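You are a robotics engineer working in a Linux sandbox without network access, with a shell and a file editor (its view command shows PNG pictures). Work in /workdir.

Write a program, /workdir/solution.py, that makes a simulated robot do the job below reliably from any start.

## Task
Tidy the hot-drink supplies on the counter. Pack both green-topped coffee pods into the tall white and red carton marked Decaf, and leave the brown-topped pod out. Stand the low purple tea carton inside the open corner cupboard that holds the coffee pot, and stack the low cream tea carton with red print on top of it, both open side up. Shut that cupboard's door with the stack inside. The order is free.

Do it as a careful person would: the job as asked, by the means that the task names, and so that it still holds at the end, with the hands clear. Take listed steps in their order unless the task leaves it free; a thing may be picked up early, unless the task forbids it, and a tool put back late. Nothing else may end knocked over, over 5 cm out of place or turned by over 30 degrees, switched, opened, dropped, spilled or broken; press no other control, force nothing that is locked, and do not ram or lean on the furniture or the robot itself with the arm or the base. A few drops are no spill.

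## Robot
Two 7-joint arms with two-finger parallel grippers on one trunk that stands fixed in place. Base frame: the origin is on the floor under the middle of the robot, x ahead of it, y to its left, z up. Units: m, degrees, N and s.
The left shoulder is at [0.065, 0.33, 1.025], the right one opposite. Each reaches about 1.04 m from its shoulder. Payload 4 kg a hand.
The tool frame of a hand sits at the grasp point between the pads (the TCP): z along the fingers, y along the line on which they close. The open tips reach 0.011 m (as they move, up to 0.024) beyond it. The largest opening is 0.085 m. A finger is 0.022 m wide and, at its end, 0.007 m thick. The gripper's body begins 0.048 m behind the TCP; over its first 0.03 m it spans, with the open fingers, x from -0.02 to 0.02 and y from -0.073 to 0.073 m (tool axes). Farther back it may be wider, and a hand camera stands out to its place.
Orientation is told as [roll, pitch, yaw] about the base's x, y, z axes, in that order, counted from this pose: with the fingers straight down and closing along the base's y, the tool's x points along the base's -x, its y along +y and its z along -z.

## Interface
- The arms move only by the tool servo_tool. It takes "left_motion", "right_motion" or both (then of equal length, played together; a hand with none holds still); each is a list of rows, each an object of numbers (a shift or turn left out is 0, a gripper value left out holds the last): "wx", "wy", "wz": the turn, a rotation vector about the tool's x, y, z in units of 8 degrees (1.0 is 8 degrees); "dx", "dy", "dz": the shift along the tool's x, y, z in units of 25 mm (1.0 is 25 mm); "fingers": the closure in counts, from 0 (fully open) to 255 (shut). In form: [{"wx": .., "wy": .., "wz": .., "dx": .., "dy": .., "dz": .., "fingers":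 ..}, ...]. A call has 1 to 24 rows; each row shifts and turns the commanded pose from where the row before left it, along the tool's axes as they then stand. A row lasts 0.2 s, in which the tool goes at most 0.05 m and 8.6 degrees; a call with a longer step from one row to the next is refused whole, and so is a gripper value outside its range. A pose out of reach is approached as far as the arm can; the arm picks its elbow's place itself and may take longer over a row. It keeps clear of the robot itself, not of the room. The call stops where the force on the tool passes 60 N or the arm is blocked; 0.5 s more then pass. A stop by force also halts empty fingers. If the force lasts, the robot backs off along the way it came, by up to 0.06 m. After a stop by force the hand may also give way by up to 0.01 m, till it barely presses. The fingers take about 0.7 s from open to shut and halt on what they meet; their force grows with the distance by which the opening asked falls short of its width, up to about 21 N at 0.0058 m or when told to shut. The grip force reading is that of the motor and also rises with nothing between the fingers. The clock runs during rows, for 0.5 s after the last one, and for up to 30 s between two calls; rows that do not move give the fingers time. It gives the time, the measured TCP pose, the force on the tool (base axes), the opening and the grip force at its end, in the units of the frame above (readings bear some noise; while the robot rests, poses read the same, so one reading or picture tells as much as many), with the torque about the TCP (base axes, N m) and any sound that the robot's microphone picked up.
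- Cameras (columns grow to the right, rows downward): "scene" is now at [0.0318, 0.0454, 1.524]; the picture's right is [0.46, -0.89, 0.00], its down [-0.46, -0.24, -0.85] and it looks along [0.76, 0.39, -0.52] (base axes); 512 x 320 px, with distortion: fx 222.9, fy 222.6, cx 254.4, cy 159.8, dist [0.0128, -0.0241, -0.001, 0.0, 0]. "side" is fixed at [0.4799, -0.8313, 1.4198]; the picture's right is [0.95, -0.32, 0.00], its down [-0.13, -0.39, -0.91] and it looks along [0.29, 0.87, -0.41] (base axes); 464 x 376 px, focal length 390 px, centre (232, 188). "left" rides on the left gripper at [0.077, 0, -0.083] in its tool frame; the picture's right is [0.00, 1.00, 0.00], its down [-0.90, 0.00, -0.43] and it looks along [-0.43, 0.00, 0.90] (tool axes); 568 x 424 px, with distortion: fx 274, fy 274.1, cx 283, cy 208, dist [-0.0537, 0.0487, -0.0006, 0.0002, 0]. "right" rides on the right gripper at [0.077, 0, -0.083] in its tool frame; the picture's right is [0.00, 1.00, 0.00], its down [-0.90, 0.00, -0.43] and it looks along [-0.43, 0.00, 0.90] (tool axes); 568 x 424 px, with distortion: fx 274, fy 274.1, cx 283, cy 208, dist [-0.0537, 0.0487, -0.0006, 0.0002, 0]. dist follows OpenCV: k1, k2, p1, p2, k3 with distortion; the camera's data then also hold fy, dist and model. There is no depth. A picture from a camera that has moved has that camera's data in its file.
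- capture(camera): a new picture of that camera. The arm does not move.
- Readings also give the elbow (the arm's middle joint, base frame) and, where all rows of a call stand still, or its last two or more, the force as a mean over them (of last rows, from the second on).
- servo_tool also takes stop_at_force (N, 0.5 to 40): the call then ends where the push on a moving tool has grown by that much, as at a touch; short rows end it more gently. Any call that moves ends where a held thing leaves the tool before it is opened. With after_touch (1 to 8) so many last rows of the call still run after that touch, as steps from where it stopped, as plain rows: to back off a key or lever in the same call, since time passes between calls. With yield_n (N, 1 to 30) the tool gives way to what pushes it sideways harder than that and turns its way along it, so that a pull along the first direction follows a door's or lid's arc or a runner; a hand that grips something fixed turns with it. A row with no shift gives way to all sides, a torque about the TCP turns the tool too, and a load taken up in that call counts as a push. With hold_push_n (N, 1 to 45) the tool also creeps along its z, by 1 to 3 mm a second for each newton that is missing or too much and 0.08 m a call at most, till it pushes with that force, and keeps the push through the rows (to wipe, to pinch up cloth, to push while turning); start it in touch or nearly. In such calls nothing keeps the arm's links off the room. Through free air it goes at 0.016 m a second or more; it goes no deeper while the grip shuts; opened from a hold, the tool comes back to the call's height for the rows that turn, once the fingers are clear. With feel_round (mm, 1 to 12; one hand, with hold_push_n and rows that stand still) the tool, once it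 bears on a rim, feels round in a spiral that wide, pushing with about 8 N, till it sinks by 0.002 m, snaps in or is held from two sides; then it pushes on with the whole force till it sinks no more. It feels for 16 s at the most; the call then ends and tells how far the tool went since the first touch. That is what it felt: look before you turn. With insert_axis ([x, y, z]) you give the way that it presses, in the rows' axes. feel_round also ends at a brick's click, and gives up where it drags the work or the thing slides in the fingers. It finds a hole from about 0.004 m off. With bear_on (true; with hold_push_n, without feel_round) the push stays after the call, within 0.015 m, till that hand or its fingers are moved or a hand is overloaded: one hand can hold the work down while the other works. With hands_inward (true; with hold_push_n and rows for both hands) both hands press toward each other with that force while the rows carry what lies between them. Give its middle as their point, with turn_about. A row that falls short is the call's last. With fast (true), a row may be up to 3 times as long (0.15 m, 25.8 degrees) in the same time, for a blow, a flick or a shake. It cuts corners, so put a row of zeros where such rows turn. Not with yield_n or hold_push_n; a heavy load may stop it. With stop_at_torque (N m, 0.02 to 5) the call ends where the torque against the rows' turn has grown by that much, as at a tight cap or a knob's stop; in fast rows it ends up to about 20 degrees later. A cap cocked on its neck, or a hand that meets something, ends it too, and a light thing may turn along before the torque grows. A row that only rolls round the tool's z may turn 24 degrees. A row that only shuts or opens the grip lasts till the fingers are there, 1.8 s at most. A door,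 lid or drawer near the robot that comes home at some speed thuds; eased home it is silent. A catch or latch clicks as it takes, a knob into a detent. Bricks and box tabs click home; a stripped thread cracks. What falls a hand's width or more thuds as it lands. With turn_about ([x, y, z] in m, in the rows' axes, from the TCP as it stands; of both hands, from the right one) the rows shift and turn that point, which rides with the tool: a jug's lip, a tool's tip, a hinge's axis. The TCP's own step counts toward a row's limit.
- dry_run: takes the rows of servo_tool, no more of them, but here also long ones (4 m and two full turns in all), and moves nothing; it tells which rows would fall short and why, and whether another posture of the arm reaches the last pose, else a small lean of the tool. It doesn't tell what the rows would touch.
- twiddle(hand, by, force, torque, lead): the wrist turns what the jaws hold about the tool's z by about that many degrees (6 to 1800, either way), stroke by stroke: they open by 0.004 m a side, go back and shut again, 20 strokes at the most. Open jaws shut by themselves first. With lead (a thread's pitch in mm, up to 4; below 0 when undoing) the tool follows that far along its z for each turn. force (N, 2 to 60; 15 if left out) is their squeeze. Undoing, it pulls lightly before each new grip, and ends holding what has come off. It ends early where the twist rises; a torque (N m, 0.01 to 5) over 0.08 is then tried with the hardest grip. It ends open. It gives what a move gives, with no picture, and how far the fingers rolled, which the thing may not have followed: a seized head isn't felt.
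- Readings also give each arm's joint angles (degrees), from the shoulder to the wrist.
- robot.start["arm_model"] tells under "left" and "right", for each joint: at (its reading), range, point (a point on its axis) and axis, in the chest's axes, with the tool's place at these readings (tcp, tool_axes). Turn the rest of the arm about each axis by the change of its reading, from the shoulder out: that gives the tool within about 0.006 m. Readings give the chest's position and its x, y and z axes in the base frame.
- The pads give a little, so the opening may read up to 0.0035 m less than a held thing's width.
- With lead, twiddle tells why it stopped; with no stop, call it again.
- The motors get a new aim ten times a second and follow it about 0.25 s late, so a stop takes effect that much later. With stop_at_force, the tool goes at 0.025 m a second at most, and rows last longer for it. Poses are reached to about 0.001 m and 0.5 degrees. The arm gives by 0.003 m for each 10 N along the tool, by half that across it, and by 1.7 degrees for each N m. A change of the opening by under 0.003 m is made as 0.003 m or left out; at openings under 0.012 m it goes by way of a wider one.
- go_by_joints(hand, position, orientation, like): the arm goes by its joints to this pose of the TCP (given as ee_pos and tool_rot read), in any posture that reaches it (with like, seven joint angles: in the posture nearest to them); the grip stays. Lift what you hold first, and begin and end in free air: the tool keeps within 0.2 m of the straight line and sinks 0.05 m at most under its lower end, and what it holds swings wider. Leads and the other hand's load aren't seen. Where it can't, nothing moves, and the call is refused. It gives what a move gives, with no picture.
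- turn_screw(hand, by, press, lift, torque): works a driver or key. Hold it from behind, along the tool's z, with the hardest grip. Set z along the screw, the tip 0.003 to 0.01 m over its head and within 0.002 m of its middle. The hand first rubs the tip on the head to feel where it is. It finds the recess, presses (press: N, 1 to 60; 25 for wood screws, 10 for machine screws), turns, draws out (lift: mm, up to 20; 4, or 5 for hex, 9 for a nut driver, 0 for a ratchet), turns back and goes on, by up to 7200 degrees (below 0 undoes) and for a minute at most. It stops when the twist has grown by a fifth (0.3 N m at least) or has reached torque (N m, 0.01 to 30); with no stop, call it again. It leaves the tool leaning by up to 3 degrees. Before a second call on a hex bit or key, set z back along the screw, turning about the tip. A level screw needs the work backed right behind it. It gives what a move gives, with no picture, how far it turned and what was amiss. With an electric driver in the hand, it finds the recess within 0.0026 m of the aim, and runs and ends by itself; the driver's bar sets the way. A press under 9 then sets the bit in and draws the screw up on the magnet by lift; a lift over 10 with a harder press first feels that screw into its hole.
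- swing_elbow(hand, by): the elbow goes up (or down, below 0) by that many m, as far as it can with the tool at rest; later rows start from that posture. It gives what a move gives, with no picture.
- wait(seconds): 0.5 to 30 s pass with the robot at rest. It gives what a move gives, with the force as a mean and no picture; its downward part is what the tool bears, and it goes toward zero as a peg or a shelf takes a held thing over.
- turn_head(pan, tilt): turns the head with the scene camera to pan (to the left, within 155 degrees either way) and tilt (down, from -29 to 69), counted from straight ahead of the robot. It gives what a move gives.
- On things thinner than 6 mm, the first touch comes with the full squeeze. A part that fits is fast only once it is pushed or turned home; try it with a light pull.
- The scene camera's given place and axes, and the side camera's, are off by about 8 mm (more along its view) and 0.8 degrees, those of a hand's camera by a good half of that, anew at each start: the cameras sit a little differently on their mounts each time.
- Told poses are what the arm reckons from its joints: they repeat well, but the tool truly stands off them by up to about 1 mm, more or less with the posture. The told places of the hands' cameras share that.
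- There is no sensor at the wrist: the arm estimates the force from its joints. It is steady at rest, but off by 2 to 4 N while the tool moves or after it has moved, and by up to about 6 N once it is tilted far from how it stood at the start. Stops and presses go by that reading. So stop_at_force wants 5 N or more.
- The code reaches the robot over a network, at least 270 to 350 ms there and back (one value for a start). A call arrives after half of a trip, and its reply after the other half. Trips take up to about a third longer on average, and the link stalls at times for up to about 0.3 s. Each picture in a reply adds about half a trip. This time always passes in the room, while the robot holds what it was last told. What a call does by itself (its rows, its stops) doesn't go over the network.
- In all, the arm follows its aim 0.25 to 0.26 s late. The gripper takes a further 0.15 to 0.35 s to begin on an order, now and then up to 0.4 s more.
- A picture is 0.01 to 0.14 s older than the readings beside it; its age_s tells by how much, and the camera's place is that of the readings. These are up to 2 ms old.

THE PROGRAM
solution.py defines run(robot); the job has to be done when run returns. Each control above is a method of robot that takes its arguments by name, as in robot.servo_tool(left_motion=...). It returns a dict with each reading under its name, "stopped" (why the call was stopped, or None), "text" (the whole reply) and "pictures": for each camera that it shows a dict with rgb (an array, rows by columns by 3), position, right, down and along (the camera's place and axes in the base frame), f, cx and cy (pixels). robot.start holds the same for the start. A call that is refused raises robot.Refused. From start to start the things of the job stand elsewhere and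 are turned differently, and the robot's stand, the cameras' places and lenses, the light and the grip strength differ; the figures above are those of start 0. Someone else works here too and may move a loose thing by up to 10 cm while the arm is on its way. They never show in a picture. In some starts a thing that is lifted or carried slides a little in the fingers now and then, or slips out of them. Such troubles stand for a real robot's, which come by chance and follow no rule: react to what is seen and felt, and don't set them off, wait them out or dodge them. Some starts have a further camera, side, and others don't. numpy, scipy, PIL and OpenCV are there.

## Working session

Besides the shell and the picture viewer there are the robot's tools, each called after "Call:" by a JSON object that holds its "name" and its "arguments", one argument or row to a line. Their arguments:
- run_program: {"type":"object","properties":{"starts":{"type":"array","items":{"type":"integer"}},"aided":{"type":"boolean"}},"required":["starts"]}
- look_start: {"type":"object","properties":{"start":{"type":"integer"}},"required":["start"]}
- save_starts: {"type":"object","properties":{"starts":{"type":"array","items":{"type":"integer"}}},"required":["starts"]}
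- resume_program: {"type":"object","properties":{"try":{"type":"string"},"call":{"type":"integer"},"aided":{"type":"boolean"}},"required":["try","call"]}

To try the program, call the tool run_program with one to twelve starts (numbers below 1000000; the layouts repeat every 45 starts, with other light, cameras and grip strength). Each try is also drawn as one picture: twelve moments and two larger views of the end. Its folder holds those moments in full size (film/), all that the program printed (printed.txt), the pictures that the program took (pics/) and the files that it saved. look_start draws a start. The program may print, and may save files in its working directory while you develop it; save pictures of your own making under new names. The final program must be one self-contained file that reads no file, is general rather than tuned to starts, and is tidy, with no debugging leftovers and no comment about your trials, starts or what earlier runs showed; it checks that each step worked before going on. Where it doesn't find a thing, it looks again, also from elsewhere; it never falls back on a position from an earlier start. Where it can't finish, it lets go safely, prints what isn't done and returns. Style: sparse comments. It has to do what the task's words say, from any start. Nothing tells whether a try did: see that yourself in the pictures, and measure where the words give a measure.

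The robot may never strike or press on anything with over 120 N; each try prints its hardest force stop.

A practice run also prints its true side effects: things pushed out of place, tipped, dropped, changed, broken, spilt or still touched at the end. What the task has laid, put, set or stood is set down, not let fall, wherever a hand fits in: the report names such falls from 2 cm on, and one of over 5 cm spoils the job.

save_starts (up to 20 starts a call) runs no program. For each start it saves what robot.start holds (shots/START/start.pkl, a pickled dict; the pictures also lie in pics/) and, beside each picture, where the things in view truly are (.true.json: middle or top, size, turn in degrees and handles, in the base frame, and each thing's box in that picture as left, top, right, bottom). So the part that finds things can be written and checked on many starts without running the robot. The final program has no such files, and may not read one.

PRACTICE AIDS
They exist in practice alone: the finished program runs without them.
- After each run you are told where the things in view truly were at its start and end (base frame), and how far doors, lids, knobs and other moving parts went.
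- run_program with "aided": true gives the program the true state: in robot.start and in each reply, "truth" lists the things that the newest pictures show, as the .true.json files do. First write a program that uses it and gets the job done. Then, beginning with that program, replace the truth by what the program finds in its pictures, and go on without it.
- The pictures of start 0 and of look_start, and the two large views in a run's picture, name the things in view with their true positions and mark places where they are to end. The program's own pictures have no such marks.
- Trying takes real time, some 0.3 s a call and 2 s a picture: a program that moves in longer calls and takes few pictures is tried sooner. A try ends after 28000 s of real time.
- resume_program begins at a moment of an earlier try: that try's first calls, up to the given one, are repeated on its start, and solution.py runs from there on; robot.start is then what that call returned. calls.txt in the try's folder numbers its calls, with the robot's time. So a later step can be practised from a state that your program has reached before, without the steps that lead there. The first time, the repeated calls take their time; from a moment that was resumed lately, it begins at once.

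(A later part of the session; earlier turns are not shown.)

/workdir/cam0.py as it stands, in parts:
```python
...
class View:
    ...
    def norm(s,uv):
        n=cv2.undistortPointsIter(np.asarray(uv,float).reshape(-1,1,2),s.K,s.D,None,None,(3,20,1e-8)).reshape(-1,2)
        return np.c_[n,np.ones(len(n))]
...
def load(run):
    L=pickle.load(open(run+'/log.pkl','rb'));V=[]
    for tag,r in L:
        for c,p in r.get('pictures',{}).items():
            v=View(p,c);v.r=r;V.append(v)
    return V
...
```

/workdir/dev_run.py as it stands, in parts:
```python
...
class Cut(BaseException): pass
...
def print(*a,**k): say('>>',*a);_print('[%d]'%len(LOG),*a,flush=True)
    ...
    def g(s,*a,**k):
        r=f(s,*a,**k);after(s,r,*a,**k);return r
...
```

Call:
{"name": "run_program", "arguments": {
  "starts": [83,84,86,87,88,89],
  "aided": true
}}

```text
start 83: the program ran to its end; ended at 465 s after 180 calls; force stops 0; side effects: none; picture: runs/029_start83/film.png
truly, at the start (base frame, m): decaf coffee pod middle [0.545, -0.198, 0.91], turned 90.0 degrees; coffee pod box middle [0.829, -0.097, 0.965], turned 108.0 degrees; decaf coffee pod middle [0.537, -0.368, 0.91], turned -123.0 degrees; tea box middle [0.763, 0.077, 0.929], turned -99.0 degrees; appliance garage top [0.757, 0.724, 0.91], turned -45.0 degrees; tea box middle [0.651, 0.033, 0.929], turned -87.0 degrees; appliance garage door middle [0.338, 0.585, 1.098], turned to 95.0 degrees (shut 0.0, open 95.0); microwave start button middle [0.326, 0.547, 1.385], slid to -0.0 (shut 0.0, open 0.002); microwave stop button middle [0.282, 0.547, 1.385], slid to -0.0 (shut 0.0, open 0.002)
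truly, at the end (base frame, m): decaf coffee pod middle [0.829, -0.105, 0.913], turned 141.0 degrees; coffee pod box middle [0.829, -0.097, 0.965], turned 108.0 degrees; decaf coffee pod middle [0.822, -0.111, 0.953], turned -50.0 degrees; tea box middle [0.736, 0.631, 0.947], turned 45.0 degrees; appliance garage top [0.757, 0.724, 0.91], turned -45.0 degrees; tea box middle [0.738, 0.629, 1.028], turned 45.0 degrees; appliance garage door middle [0.616, 0.583, 1.098], turned to -0.0 degrees (shut 0.0, open 95.0); microwave start button middle [0.326, 0.547, 1.385], slid to -0.0 (shut 0.0, open 0.002); microwave stop button middle [0.282, 0.547, 1.385], slid to -0.0 (shut 0.0, open 0.002); microwave door middle [0.024, 0.563, 1.5], turned to 0.0 degrees (shut 0.0, open 100.0)
truly, parts that move: appliance garage door turns from 0 (shut) to 95 (open) degrees: 95 at the start, -0 to 95 on the way, -0 at the end; microwave start button slides from 0 (shut) to 2 (open) mm: -0 at the start, -0 to -0 on the way, -0 at the end; microwave stop button slides from 0 (shut) to 2 (open) mm: -0 at the start, -0 to -0 on the way, -0 at the end; utensil cabinet top drawer slides from 0 (shut) to 390 (open) mm: 0 at the start, 0 to 0 on the way, 0 at the end; microwave door turns from 0 (shut) to 100 (open) degrees: 0 at the start, 0 to 0 on the way, 0 at the end; corner cabinet drawer slides from 0 (shut) to 380 (open) mm: 0 at the start, 0 to 0 on the way, 0 at the end; gas range front left knob turns from 0 (shut) to 160 (open) degrees: 0 at the start, 0 to 0 on the way, 0 at the end; utensil cabinet middle drawer slides from 0 (shut) to 390 (open) mm: 0 at the start, 0 to 0 on the way, 0 at the end
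[180] Done.

start 84: the program ran to its end; ended at 493 s after 183 calls; force stops 0; side effects: none; picture: runs/029_start84/film.png
truly, at the start (base frame, m): decaf coffee pod middle [0.566, 0.172, 0.91], turned -81.0 degrees; coffee pod box middle [0.917, -0.174, 0.965], turned -1.0 degrees; decaf coffee pod middle [0.576, -0.278, 0.91], turned -114.0 degrees; tea box middle [0.821, 0.103, 0.929], turned 60.0 degrees; appliance garage top [0.757, 0.824, 0.91], turned -45.0 degrees; tea box middle [0.622, 0.25, 0.929], turned -2.0 degrees; appliance garage door middle [0.338, 0.685, 1.098], turned to 95.0 degrees (shut 0.0, open 95.0); microwave start button middle [0.326, 0.647, 1.385], slid to -0.0 (shut 0.0, open 0.002); microwave stop button middle [0.282, 0.647, 1.385], slid to -0.0 (shut 0.0, open 0.002)
truly, at the end (base frame, m): decaf coffee pod middle [0.913, -0.176, 0.913], turned -158.0 degrees; coffee pod box middle [0.917, -0.174, 0.965], turned -1.0 degrees; decaf coffee pod middle [0.908, -0.185, 0.953], turned -116.0 degrees; tea box middle [0.733, 0.727, 0.947], turned 45.0 degrees; appliance garage top [0.757, 0.824, 0.91], turned -45.0 degrees; tea box middle [0.735, 0.726, 1.028], turned 45.0 degrees; appliance garage door middle [0.616, 0.683, 1.098], turned to -0.0 degrees (shut 0.0, open 95.0); microwave start button middle [0.326, 0.647, 1.385], slid to -0.0 (shut 0.0, open 0.002); microwave stop button middle [0.282, 0.647, 1.385], slid to -0.0 (shut 0.0, open 0.002)
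truly, parts that move: appliance garage door turns from 0 (shut) to 95 (open) degrees: 95 at the start, -0 to 95 on the way, -0 at the end; microwave start button slides from 0 (shut) to 2 (open) mm: -0 at the start, -0 to -0 on the way, -0 at the end; microwave stop button slides from 0 (shut) to 2 (open) mm: -0 at the start, -0 to -0 on the way, -0 at the end; utensil cabinet top drawer slides from 0 (shut) to 390 (open) mm: 0 at the start, 0 to 0 on the way, 0 at the end; gas range front left knob turns from 0 (shut) to 160 (open) degrees: 0 at the start, 0 to 0 on the way, 0 at the end; corner cabinet drawer slides from 0 (shut) to 380 (open) mm: 0 at the start, 0 to 0 on the way, 0 at the end; gas range back left knob turns from 0 (shut) to 160 (open) degrees: 0 at the start, 0 to 0 on the way, 0 at the end; utensil cabinet middle drawer slides from 0 (shut) to 390 (open) mm: 0 at the start, 0 to 0 on the way, 0 at the end
[183] Done.

start 86: the program ran to its end; ended at 431 s after 159 calls; force stops 0; side effects: none; picture: runs/029_start86/film.png
truly, at the start (base frame, m): decaf coffee pod middle [0.694, -0.077, 0.91], turned -113.0 degrees; coffee pod box middle [0.865, -0.099, 0.965], turned 58.0 degrees; decaf coffee pod middle [0.665, -0.26, 0.91], turned 77.0 degrees; tea box middle [0.838, 0.063, 0.929], turned 129.0 degrees; appliance garage top [0.807, 0.824, 0.91], turned -45.0 degrees; tea box middle [0.64, 0.238, 0.929], turned -19.0 degrees; appliance garage door middle [0.388, 0.685, 1.098], turned to 95.0 degrees (shut 0.0, open 95.0); microwave stop button middle [0.332, 0.647, 1.385], slid to -0.0 (shut 0.0, open 0.002); microwave start button middle [0.376, 0.647, 1.385], slid to -0.0 (shut 0.0, open 0.002); microwave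 time dial middle [0.354, 0.638, 1.507], turned to 0.0 degrees (shut 0.0, open 330.0)
truly, at the end (base frame, m): decaf coffee pod middle [0.862, -0.107, 0.913], turned -72.0 degrees; coffee pod box middle [0.865, -0.099, 0.965], turned 58.0 degrees; decaf coffee pod middle [0.871, -0.101, 0.952], turned 137.0 degrees; tea box middle [0.783, 0.729, 0.947], turned -147.0 degrees; appliance garage top [0.807, 0.824, 0.91], turned -45.0 degrees; tea box middle [0.785, 0.728, 1.028], turned 32.0 degrees; appliance garage door middle [0.666, 0.683, 1.098], turned to -0.0 degrees (shut 0.0, open 95.0); microwave stop button middle [0.332, 0.647, 1.385], slid to -0.0 (shut 0.0, open 0.002); microwave start button middle [0.376, 0.647, 1.385], slid to -0.0 (shut 0.0, open 0.002); microwave time dial middle [0.354, 0.638, 1.507], turned to 0.0 degrees (shut 0.0, open 330.0)
truly, parts that move: appliance garage door turns from 0 (shut) to 95 (open) degrees: 95 at the start, -0 to 95 on the way, -0 at the end; microwave stop button slides from 0 (shut) to 2 (open) mm: -0 at the start, -0 to -0 on the way, -0 at the end; microwave start button slides from 0 (shut) to 2 (open) mm: -0 at the start, -0 to -0 on the way, -0 at the end; microwave time dial turns from 0 (shut) to 330 (open) degrees: 0 at the start, 0 to 0 on the way, 0 at the end; utensil cabinet top drawer slides from 0 (shut) to 390 (open) mm: 0 at the start, 0 to 0 on the way, 0 at the end; gas range front left knob turns from 0 (shut) to 160 (open) degrees: 0 at the start, 0 to 0 on the way, 0 at the end; corner cabinet drawer slides from 0 (shut) to 380 (open) mm: 0 at the start, 0 to 0 on the way, 0 at the end; utensil cabinet middle drawer slides from 0 (shut) to 390 (open) mm: 0 at the start, 0 to 0 on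 the way, 0 at the end
[159] Done.

start 87: the program ran to its end; ended at 428 s after 158 calls; force stops 0; side effects: none; picture: runs/029_start87/film.png
truly, at the start (base frame, m): decaf coffee pod middle [0.542, -0.133, 0.91], turned 129.0 degrees; coffee pod box middle [0.844, -0.218, 0.965], turned -67.0 degrees; decaf coffee pod middle [0.829, -0.405, 0.91], turned 84.0 degrees; tea box middle [0.812, -0.064, 0.929], turned 137.0 degrees; appliance garage top [0.757, 0.774, 0.91], turned -45.0 degrees; tea box middle [0.636, -0.004, 0.929], turned 142.0 degrees; appliance garage door middle [0.338, 0.635, 1.098], turned to 95.0 degrees (shut 0.0, open 95.0); microwave stop button middle [0.282, 0.597, 1.385], slid to -0.0 (shut 0.0, open 0.002); microwave start button middle [0.326, 0.597, 1.385], slid to -0.0 (shut 0.0, open 0.002)
truly, at the end (base frame, m): decaf coffee pod middle [0.838, -0.225, 0.913], turned 147.0 degrees; coffee pod box middle [0.844, -0.218, 0.965], turned -67.0 degrees; decaf coffee pod middle [0.835, -0.218, 0.953], turned 80.0 degrees; tea box middle [0.733, 0.678, 0.947], turned -135.0 degrees; appliance garage top [0.757, 0.774, 0.91], turned -45.0 degrees; tea box middle [0.732, 0.675, 1.028], turned -135.0 degrees; appliance garage door middle [0.616, 0.633, 1.098], turned to -0.0 degrees (shut 0.0, open 95.0); microwave start button middle [0.326, 0.597, 1.385], slid to -0.0 (shut 0.0, open 0.002); microwave stop button middle [0.282, 0.597, 1.385], slid to -0.0 (shut 0.0, open 0.002); microwave door middle [0.024, 0.613, 1.5], turned to 0.0 degrees (shut 0.0, open 100.0)
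truly, parts that move: appliance garage door turns from 0 (shut) to 95 (open) degrees: 95 at the start, -0 to 95 on the way, -0 at the end; microwave stop button slides from 0 (shut) to 2 (open) mm: -0 at the start, -0 to -0 on the way, -0 at the end; microwave start button slides from 0 (shut) to 2 (open) mm: -0 at the start, -0 to -0 on the way, -0 at the end; utensil cabinet top drawer slides from 0 (shut) to 390 (open) mm: 0 at the start, 0 to 0 on the way, 0 at the end; microwave door turns from 0 (shut) to 100 (open) degrees: 0 at the start, 0 to 0 on the way, 0 at the end; gas range front left knob turns from 0 (shut) to 160 (open) degrees: 0 at the start, 0 to 0 on the way, 0 at the end; corner cabinet drawer slides from 0 (shut) to 380 (open) mm: 0 at the start, 0 to 0 on the way, 0 at the end; utensil cabinet middle drawer slides from 0 (shut) to 390 (open) mm: 0 at the start, 0 to 0 on the way, 0 at the end
[158] Done.

start 88: the program ran to its end; ended at 510 s after 191 calls; force stops 0; side effects: none; picture: runs/029_start88/film.png
truly, at the start (base frame, m): decaf coffee pod middle [0.562, -0.095, 0.91], turned 135.0 degrees; coffee pod box middle [0.635, -0.219, 0.965], turned -99.0 degrees; decaf coffee pod middle [0.55, -0.404, 0.91], turned -144.0 degrees; tea box middle [0.878, 0.111, 0.929], turned 120.0 degrees; appliance garage top [0.757, 0.774, 0.91], turned -45.0 degrees; tea box middle [0.684, 0.143, 0.929], turned -159.0 degrees; appliance garage door middle [0.338, 0.635, 1.098], turned to 95.0 degrees (shut 0.0, open 95.0); microwave start button middle [0.326, 0.597, 1.385], slid to -0.0 (shut 0.0, open 0.002)
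truly, at the end (base frame, m): decaf coffee pod middle [0.625, -0.212, 0.913], turned 130.0 degrees; coffee pod box middle [0.635, -0.219, 0.965], turned -99.0 degrees; decaf coffee pod middle [0.627, -0.232, 0.952], turned -92.0 degrees; tea box middle [0.734, 0.675, 0.947], turned -135.0 degrees; appliance garage top [0.757, 0.774, 0.91], turned -45.0 degrees; tea box middle [0.732, 0.674, 1.028], turned -136.0 degrees; appliance garage door middle [0.616, 0.633, 1.098], turned to -0.0 degrees (shut 0.0, open 95.0); microwave start button middle [0.326, 0.597, 1.385], slid to -0.0 (shut 0.0, open 0.002); microwave stop button middle [0.282, 0.597, 1.385], slid to -0.0 (shut 0.0, open 0.002); microwave door middle [0.024, 0.613, 1.5], turned to 0.0 degrees (shut 0.0, open 100.0)
truly, parts that move: appliance garage door turns from 0 (shut) to 95 (open) degrees: 95 at the start, -0 to 95 on the way, -0 at the end; microwave start button slides from 0 (shut) to 2 (open) mm: -0 at the start, -0 to -0 on the way, -0 at the end; utensil cabinet top drawer slides from 0 (shut) to 390 (open) mm: 0 at the start, 0 to 0 on the way, 0 at the end; microwave door turns from 0 (shut) to 100 (open) degrees: 0 at the start, 0 to 0 on the way, 0 at the end; gas range front left knob turns from 0 (shut) to 160 (open) degrees: 0 at the start, 0 to 0 on the way, 0 at the end; corner cabinet drawer slides from 0 (shut) to 380 (open) mm: 0 at the start, 0 to 0 on the way, 0 at the end; utensil cabinet middle drawer slides from 0 (shut) to 390 (open) mm: 0 at the start, 0 to 0 on the way, 0 at the end; gas range back left knob turns from 0 (shut) to 160 (open) degrees: 0 at the start, 0 to 0 on the way, 0 at the end
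[106] the left arm was stopped in row 18 (left hand): the held thing left the tool; the commanded pose is now the measured one
[191] Done.

start 89: the program ran to its end; ended at 498 s after 193 calls; force stops 0; side effects: none; picture: runs/029_start89/film.png
truly, at the start (base frame, m): decaf coffee pod middle [0.545, -0.014, 0.91], turned 180.0 degrees; coffee pod box middle [0.812, -0.063, 0.965], turned 50.0 degrees; decaf coffee pod middle [0.665, -0.126, 0.91], turned -90.0 degrees; tea box middle [0.852, 0.201, 0.929], turned 148.0 degrees; appliance garage top [0.757, 0.774, 0.91], turned -45.0 degrees; tea box middle [0.649, 0.143, 0.929], turned 167.0 degrees; appliance garage door middle [0.338, 0.635, 1.098], turned to 95.0 degrees (shut 0.0, open 95.0); microwave start button middle [0.326, 0.597, 1.385], slid to -0.0 (shut 0.0, open 0.002); microwave stop button middle [0.282, 0.597, 1.385], slid to -0.0 (shut 0.0, open 0.002)
truly, at the end (base frame, m): decaf coffee pod middle [0.8, -0.06, 0.913], turned 154.0 degrees; coffee pod box middle [0.812, -0.063, 0.965], turned 50.0 degrees; decaf coffee pod middle [0.814, -0.062, 0.953], turned -70.0 degrees; tea box middle [0.736, 0.679, 0.947], turned -135.0 degrees; appliance garage top [0.757, 0.774, 0.91], turned -45.0 degrees; tea box middle [0.736, 0.677, 1.028], turned -136.0 degrees; appliance garage door middle [0.616, 0.633, 1.098], turned to -0.0 degrees (shut 0.0, open 95.0); microwave start button middle [0.326, 0.597, 1.385], slid to -0.0 (shut 0.0, open 0.002); microwave stop button middle [0.282, 0.597, 1.385], slid to -0.0 (shut 0.0, open 0.002); microwave door middle [0.024, 0.613, 1.5], turned to 0.0 degrees (shut 0.0, open 100.0)
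truly, parts that move: appliance garage door turns from 0 (shut) to 95 (open) degrees: 95 at the start, -0 to 95 on the way, -0 at the end; microwave start button slides from 0 (shut) to 2 (open) mm: -0 at the start, -0 to -0 on the way, -0 at the end; microwave stop button slides from 0 (shut) to 2 (open) mm: -0 at the start, -0 to -0 on the way, -0 at the end; utensil cabinet top drawer slides from 0 (shut) to 390 (open) mm: 0 at the start, 0 to 0 on the way, 0 at the end; microwave door turns from 0 (shut) to 100 (open) degrees: 0 at the start, 0 to 0 on the way, 0 at the end; gas range front left knob turns from 0 (shut) to 160 (open) degrees: 0 at the start, 0 to 0 on the way, 0 at the end; corner cabinet drawer slides from 0 (shut) to 380 (open) mm: 0 at the start, 0 to 0 on the way, 0 at the end; utensil cabinet middle drawer slides from 0 (shut) to 390 (open) mm: 0 at the start, 0 to 0 on the way, 0 at the end
[37] the left arm was stopped in row 5 (left hand): the held thing left the tool; the commanded pose is now the measured one
[193] Done.
```

```bash
cd /workdir; cat > t49.py <<'E'
import pickle,glob,gc,numpy as np
np.set_printoptions(precision=3,suppress=True,linewidth=200)
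for f in sorted(glob.glob('runs/02[0234789]*/log.pkl')):
    try: L=pickle.load(open(f,'rb'))
    except Exception: continue
    grip={}
    for i,(c,r) in enumerate(L):
        A=r.get('args') or {}
        for h in ('left','right'):
            m=A.get(h+'_motion')
            if m and 'fingers' in m[0] and r[h+'_finger_force']>8: grip[h]=(np.array(r[h+'_ee_pos']),r['t'],r[h+'_opening'])
        if r.get('stopped') and 'left the tool' in r['stopped']:
            h='left' if '(left hand)' in r['stopped'] else 'right';p=np.array(r[h+'_ee_pos']);g=grip[h]
            print(f[5:-8],i,'pod' if 0.03<g[2]<0.055 else 'carton','height %.0f way %.0f dt %.0f'%(1000*(p[2]-g[0][2]),1000*np.linalg.norm(p-g[0]),r['t']-g[1]))
    del L;gc.collect()
E
timeout 570 python3 t49.py; du -sh runs; df -h /workdir | tail -1
```

```text
020_start11 83 carton height 85 way 447 dt 9
022_start14 104 carton height 61 way 431 dt 7
022_start14 139 carton height 63 way 96 dt 5
022_start26 166 carton height 44 way 44 dt 2
022_start5 61 pod height 55 way 250 dt 6
022_start5 168 carton height 45 way 338 dt 7
023_start54 36 pod height 108 way 222 dt 6
023_start54 120 carton height 43 way 43 dt 2
024_start62 82 carton height 56 way 101 dt 5
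024_start64 37 pod height 193 way 263 dt 7
024_start64 171 carton height 68 way 164 dt 6
024_start66 80 carton height 44 way 44 dt 2
024_start66 142 carton height 43 way 106 dt 5
027_start68 143 carton height 36 way 36 dt 2
027_start70 78 carton height 44 way 44 dt 2
027_start73 58 pod height 37 way 37 dt 2
027_start73 124 carton height 67 way 149 dt 6
027_start76 79 carton height 44 way 44 dt 2
028_start79 127 carton height 45 way 134 dt 5
028_start79 162 carton height 44 way 115 dt 5
028_start80 61 carton height 103 way 395 dt 9
028_start80 142 carton height 59 way 183 dt 6
028_start81 36 pod height 47 way 48 dt 5
029_start88 105 carton height 43 way 379 dt 8
029_start89 36 pod height 79 way 104 dt 5
5.4G	runs
/dev/vda        252G  7.3G   74G   9% /
```

```bash
cd /workdir; cat src/*.py > /tmp/clean.py; python3 - <<'E'
import ast,re,collections
s=open('/tmp/clean.py').read();t=ast.parse(s)
words=collections.Counter(re.findall(r'[A-Za-z_]\w*',s))
for n in ast.walk(t):
    if isinstance(n,(ast.FunctionDef,ast.ClassDef)) and words[n.name]<2 and not n.name.startswith('__'): print('unused def',n.name)
    if isinstance(n,ast.FunctionDef):
        st={x.id for x in ast.walk(n) if isinstance(x,ast.Name) and isinstance(x.ctx,ast.Store)}|{a.arg for a in n.args.args}
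        ld={x.id for x in ast.walk(n) if isinstance(x,ast.Name) and isinstance(x.ctx,ast.Load)}
        u=st-ld-{'_','self'}
        if u: print('unused local',n.name,u)
for n in t.body:
    if isinstance(n,ast.Assign):
        for x in n.targets:
            if words[x.id]<2: print('unused const',x.id)
    if isinstance(n,(ast.Import,ast.ImportFrom)):
        for a in n.names:
            if words[a.asname or a.name]<2: print('unused import',a.name)
S={x.attr for x in ast.walk(t) if isinstance(x,ast.Attribute) and isinstance(x.ctx,ast.Store)};L={x.attr for x in ast.walk(t) if isinstance(x,ast.Attribute) and isinstance(x.ctx,ast.Load)}
print('attrs never read',S-L)
ls=s.split('\n');print(len(ls),collections.Counter(min(len(l)//5*5,140) for l in ls if len(l)>115))
for i,l in enumerate(ls):
    if len(l)>120: print(i+1,len(l))
E
grep -n "#" /tmp/clean.py
```

```text
unused local spots {'carton'}
unused local spots {'carton'}
unused local within_reach {'arm'}
unused import ndimage
attrs never read set()
2022 Counter({115: 33, 120: 22, 125: 11, 130: 10, 135: 1})
44 122
139 122
219 125
310 124
337 130
395 133
404 121
407 122
417 136
532 123
611 123
637 121
668 124
744 126
869 121
892 130
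936 131
947 134
961 134
974 132
1170 123
1185 129
1200 122
1226 124
1246 121
1347 125
1362 134
1371 125
1432 124
1442 126
1455 122
1468 130
1481 128
1484 129
1566 121
1680 127
1735 129
1860 126
1889 132
1978 121
30:# The cupboard's frame: origin under the middle of its sill, x into it, y to the left.
39:# The worktop's frame: origin at the right end of the diagonal edge, x toward the tiled wall.
43:# Places to look at, in the worktop's frame: x, y, height, and the hand's swerve and pitch in degrees.
374:                # Where the wrist passes through straight, the servo may swing the elbow anywhere.
915:        # Glare can bleach a thing, so a clear outline is enough where one was expected; nowhere else.
1669:        # Jaws that are set to just the thing's width press hard, so the first step goes well past it.
```

```bash
cd /workdir; awk 'length>120{print FILENAME":"FNR": "$0}' src/*.py
```

```text
src/a_geom.py:44: STATIONS = [(0.2, -0.12, 0, -30, 40), (0.38, -0.35, 0.06, -35, 15), (0.2, -0.5, 0, -25, 40), (0.42, -0.55, 0.08, -10, 15),
src/a_geom.py:139:         np.minimum(least, np.hypot(np.maximum(flat, 0), np.maximum(w, 0)) + np.minimum(np.maximum(flat, w), 0), out=least)
src/a_geom.py:219:             local = np.array([(*(reach * (x, y, z)), 0.014) for x in np.linspace(-1, 1, 5) for y in (-1, 1) for z in (-1, 1)]
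src/b_arm.py:89:         return np.concatenate([upper, fore], 1), np.array([0.06, 0.055, 0.06, 0.065, 0.072, 0.06, 0.05, 0.045, 0.05, 0.056])
src/b_arm.py:116:         return [Pose(*pose) for pose in zip(*self.forward(np.transpose([np.interp(marks, gone, joint) for joint in path.T]))[:2])]
src/b_arm.py:174:             length = (abs(np.diff(paths, axis=1)).max(2) + 3 * np.linalg.norm(np.diff(tcp.reshape(-1, n, 3), axis=1), axis=2)).sum(1)
src/b_arm.py:183:             vias = q0 + share * (q1 - q0) + arm.random.normal(0, spread, (120, 7)) * arm.random.uniform(0.3, 1, (120, 1))
src/b_arm.py:186:                 heights = tips[0, 2] + share[:, 0] * (tips[1, 2] - tips[0, 2]) + arm.random.uniform(0, 0.25 * spread, 120)
src/b_arm.py:196:             pairs = [pair for pair in zip(*np.unravel_index(np.argsort(guess, axis=None)[:900], guess.shape)) if pair not in tried][:80]
src/c1_view.py:91:         return cv2.polylines(cv2.fillPoly(np.zeros_like(self.clear), [outline], 1), [outline], True, 1, 2 * border + 1) > 0
src/c2_fit.py:21:         """For a batch of poses and each view: the length of the edges that lie on the picture's, and of those in sight."""
src/c2_fit.py:47:         """Searches round the pose along the rows of freedom (shift and turn, in its own axes); trust favours staying."""
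src/c2_fit.py:78:             edges.append((rings[i][k - 1], rings[i][k], normals[i][k - 1], normals[i + 1][k - 1], i in (0, len(rings) - 1)))
src/c2_fit.py:154:     return [Pose.flat(*found[k][1:]) * Pose.flat(*WORKTOP).inv() for k in range(best - 6, best + 7, 3) if 0 <= k < len(found)]
src/c3_finder.py:35:     """Where an imprinted thing now sits between the fingers, in which it can slide and pivot; and how well that fits."""
src/c3_finder.py:58:                 and (clearance(blocks, view.pose.p + share * (shown[:, None] - view.pose.p), 0) > -0.008).mean() > 0.4 + part / 2]
src/c3_finder.py:102:         return [points[np.linalg.norm((points - region[0])[:, :2], axis=1) < region[1]] if region else points for points in levels]
src/c3_finder.py:113:         spots = spots[solid(spots) & np.any([view.sees(spots) for view in views], 0) & (clearance(blocks, spots[:, None], 0) > 0.012)]
src/c3_finder.py:127:                     gain += 60 * sum(view.at(tint, view.project(p[:, None] + skin @ R.T)).mean(1) for view, tint in zip(views, tints))
src/c3_finder.py:140:                 finds += [self.refit(Thing(kind, pose), views, others) for pose in self.guesses(kind, views, others, spots, stance)]
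src/d2_scene.py:126:         scores = door_wire().scores(views, np.array([door.p for door in doors]), np.array([door.R for door in doors]), 1.5)
src/d2_scene.py:141:         on_rim, merit = max((self.finder.refit(Thing("green", Pose(top + z * UP, np.eye(3))), views, []) for z in (0.005, 0.02)),
src/e_plan.py:13:     """Poses to pass in straight legs; the postures at the first and the last, on the way there, and planned to follow."""
src/e_plan.py:39:     """A push with shut fingers on the door's outer face: their height, pitch and slant at the open and at the shut door."""
src/e_plan.py:59:         return [rest, self.pose(angle, 0.045 - inward, radius), self.pose(angle, 0.045, radius), self.pose(angle, 0.045)]
src/e_plan.py:160:         return bool(found) and abs(found[0].first - q).max() < 0.1 and (way.sequel is None or abs(way.first - q).max() < 0.9)
src/e_plan.py:175:             ways.append(Way([Pose(target - R @ ((distance + back) * SIGHT + CAMERA_AT), R)], 1.5 * abs(swerve) + abs(dip) + 2 * back))
src/e_plan.py:184:             ways = [Way(pick_poses(grip.tool), grip.cost + self.failures(grip), grip) for grip in grips if grip.jaws == jaws]
src/e_plan.py:245:         spots = [room.worktop * Pose.flat(x, y, yaw, COUNTER_Z + thing.size[2] / 2) for x in xs for y in ys for yaw in yaws]
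src/e_plan.py:255:         return sorted(((spot, cost + np.linalg.norm(spot.p - thing.pose.p)) for spot, cost in spots), key=lambda s: s[1])[:60]
src/e_plan.py:268:         spots = self.free_spots(thing, (0.1, 0.17, 0.24), np.arange(-0.52, 0.06, 0.08), np.radians(np.arange(0, 360, 20)))
src/e_plan.py:281:             if any(self.feasible(hand, ways, [self.space(hand, FULL_OPENING, self.scene.things)] * 3, self.rests[hand], 10, 0.012)
src/e_plan.py:294:             strokes = [Stroke(room, *shape, end) for shape in itertools.product(opened, shut, (-1.57, -0.4, 0, 0.4, 0.8, 1.57))]
src/e_plan.py:297:             spaces = [self.space(hand, 0, door=angle) for angle in [room.door_angle - 0.02] * 3 + [*(angles - 0.08), end - 0.08]]
src/f_goals.py:75:         return [(Pose(spot.p, spot.R @ turn(UP * angle) @ tilt), cost) for spot, cost in self.choices for angle in turns]
src/g_job.py:114:         return self.scene.follow_up(views, thing, refine) | self.scene.watch(views, thing) or planned.gap(thing.pose)[1] > 0.15
src/g_job.py:169:             thing.pose = Pose(pose.p, thing.pose.R) if thing.is_pod else Pose(tool.p + level @ (pose.p - tool.p), level @ pose.R)
src/g_job.py:294:         views = scene.views({camera: picture for camera, picture in body.robot.start["pictures"].items() if camera != "side"})
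src/g_job.py:323:         return purple and cream and self.scene.on_shelf(purple) and self.scene.on_shelf(cream) and self.scene.stacked(cream, purple)
src/g_job.py:412:         stopped = body.follow(hand, map(stroke.pose, np.arange(start, max(stroke.end, np.radians(7)), -np.radians(1.5))))
```

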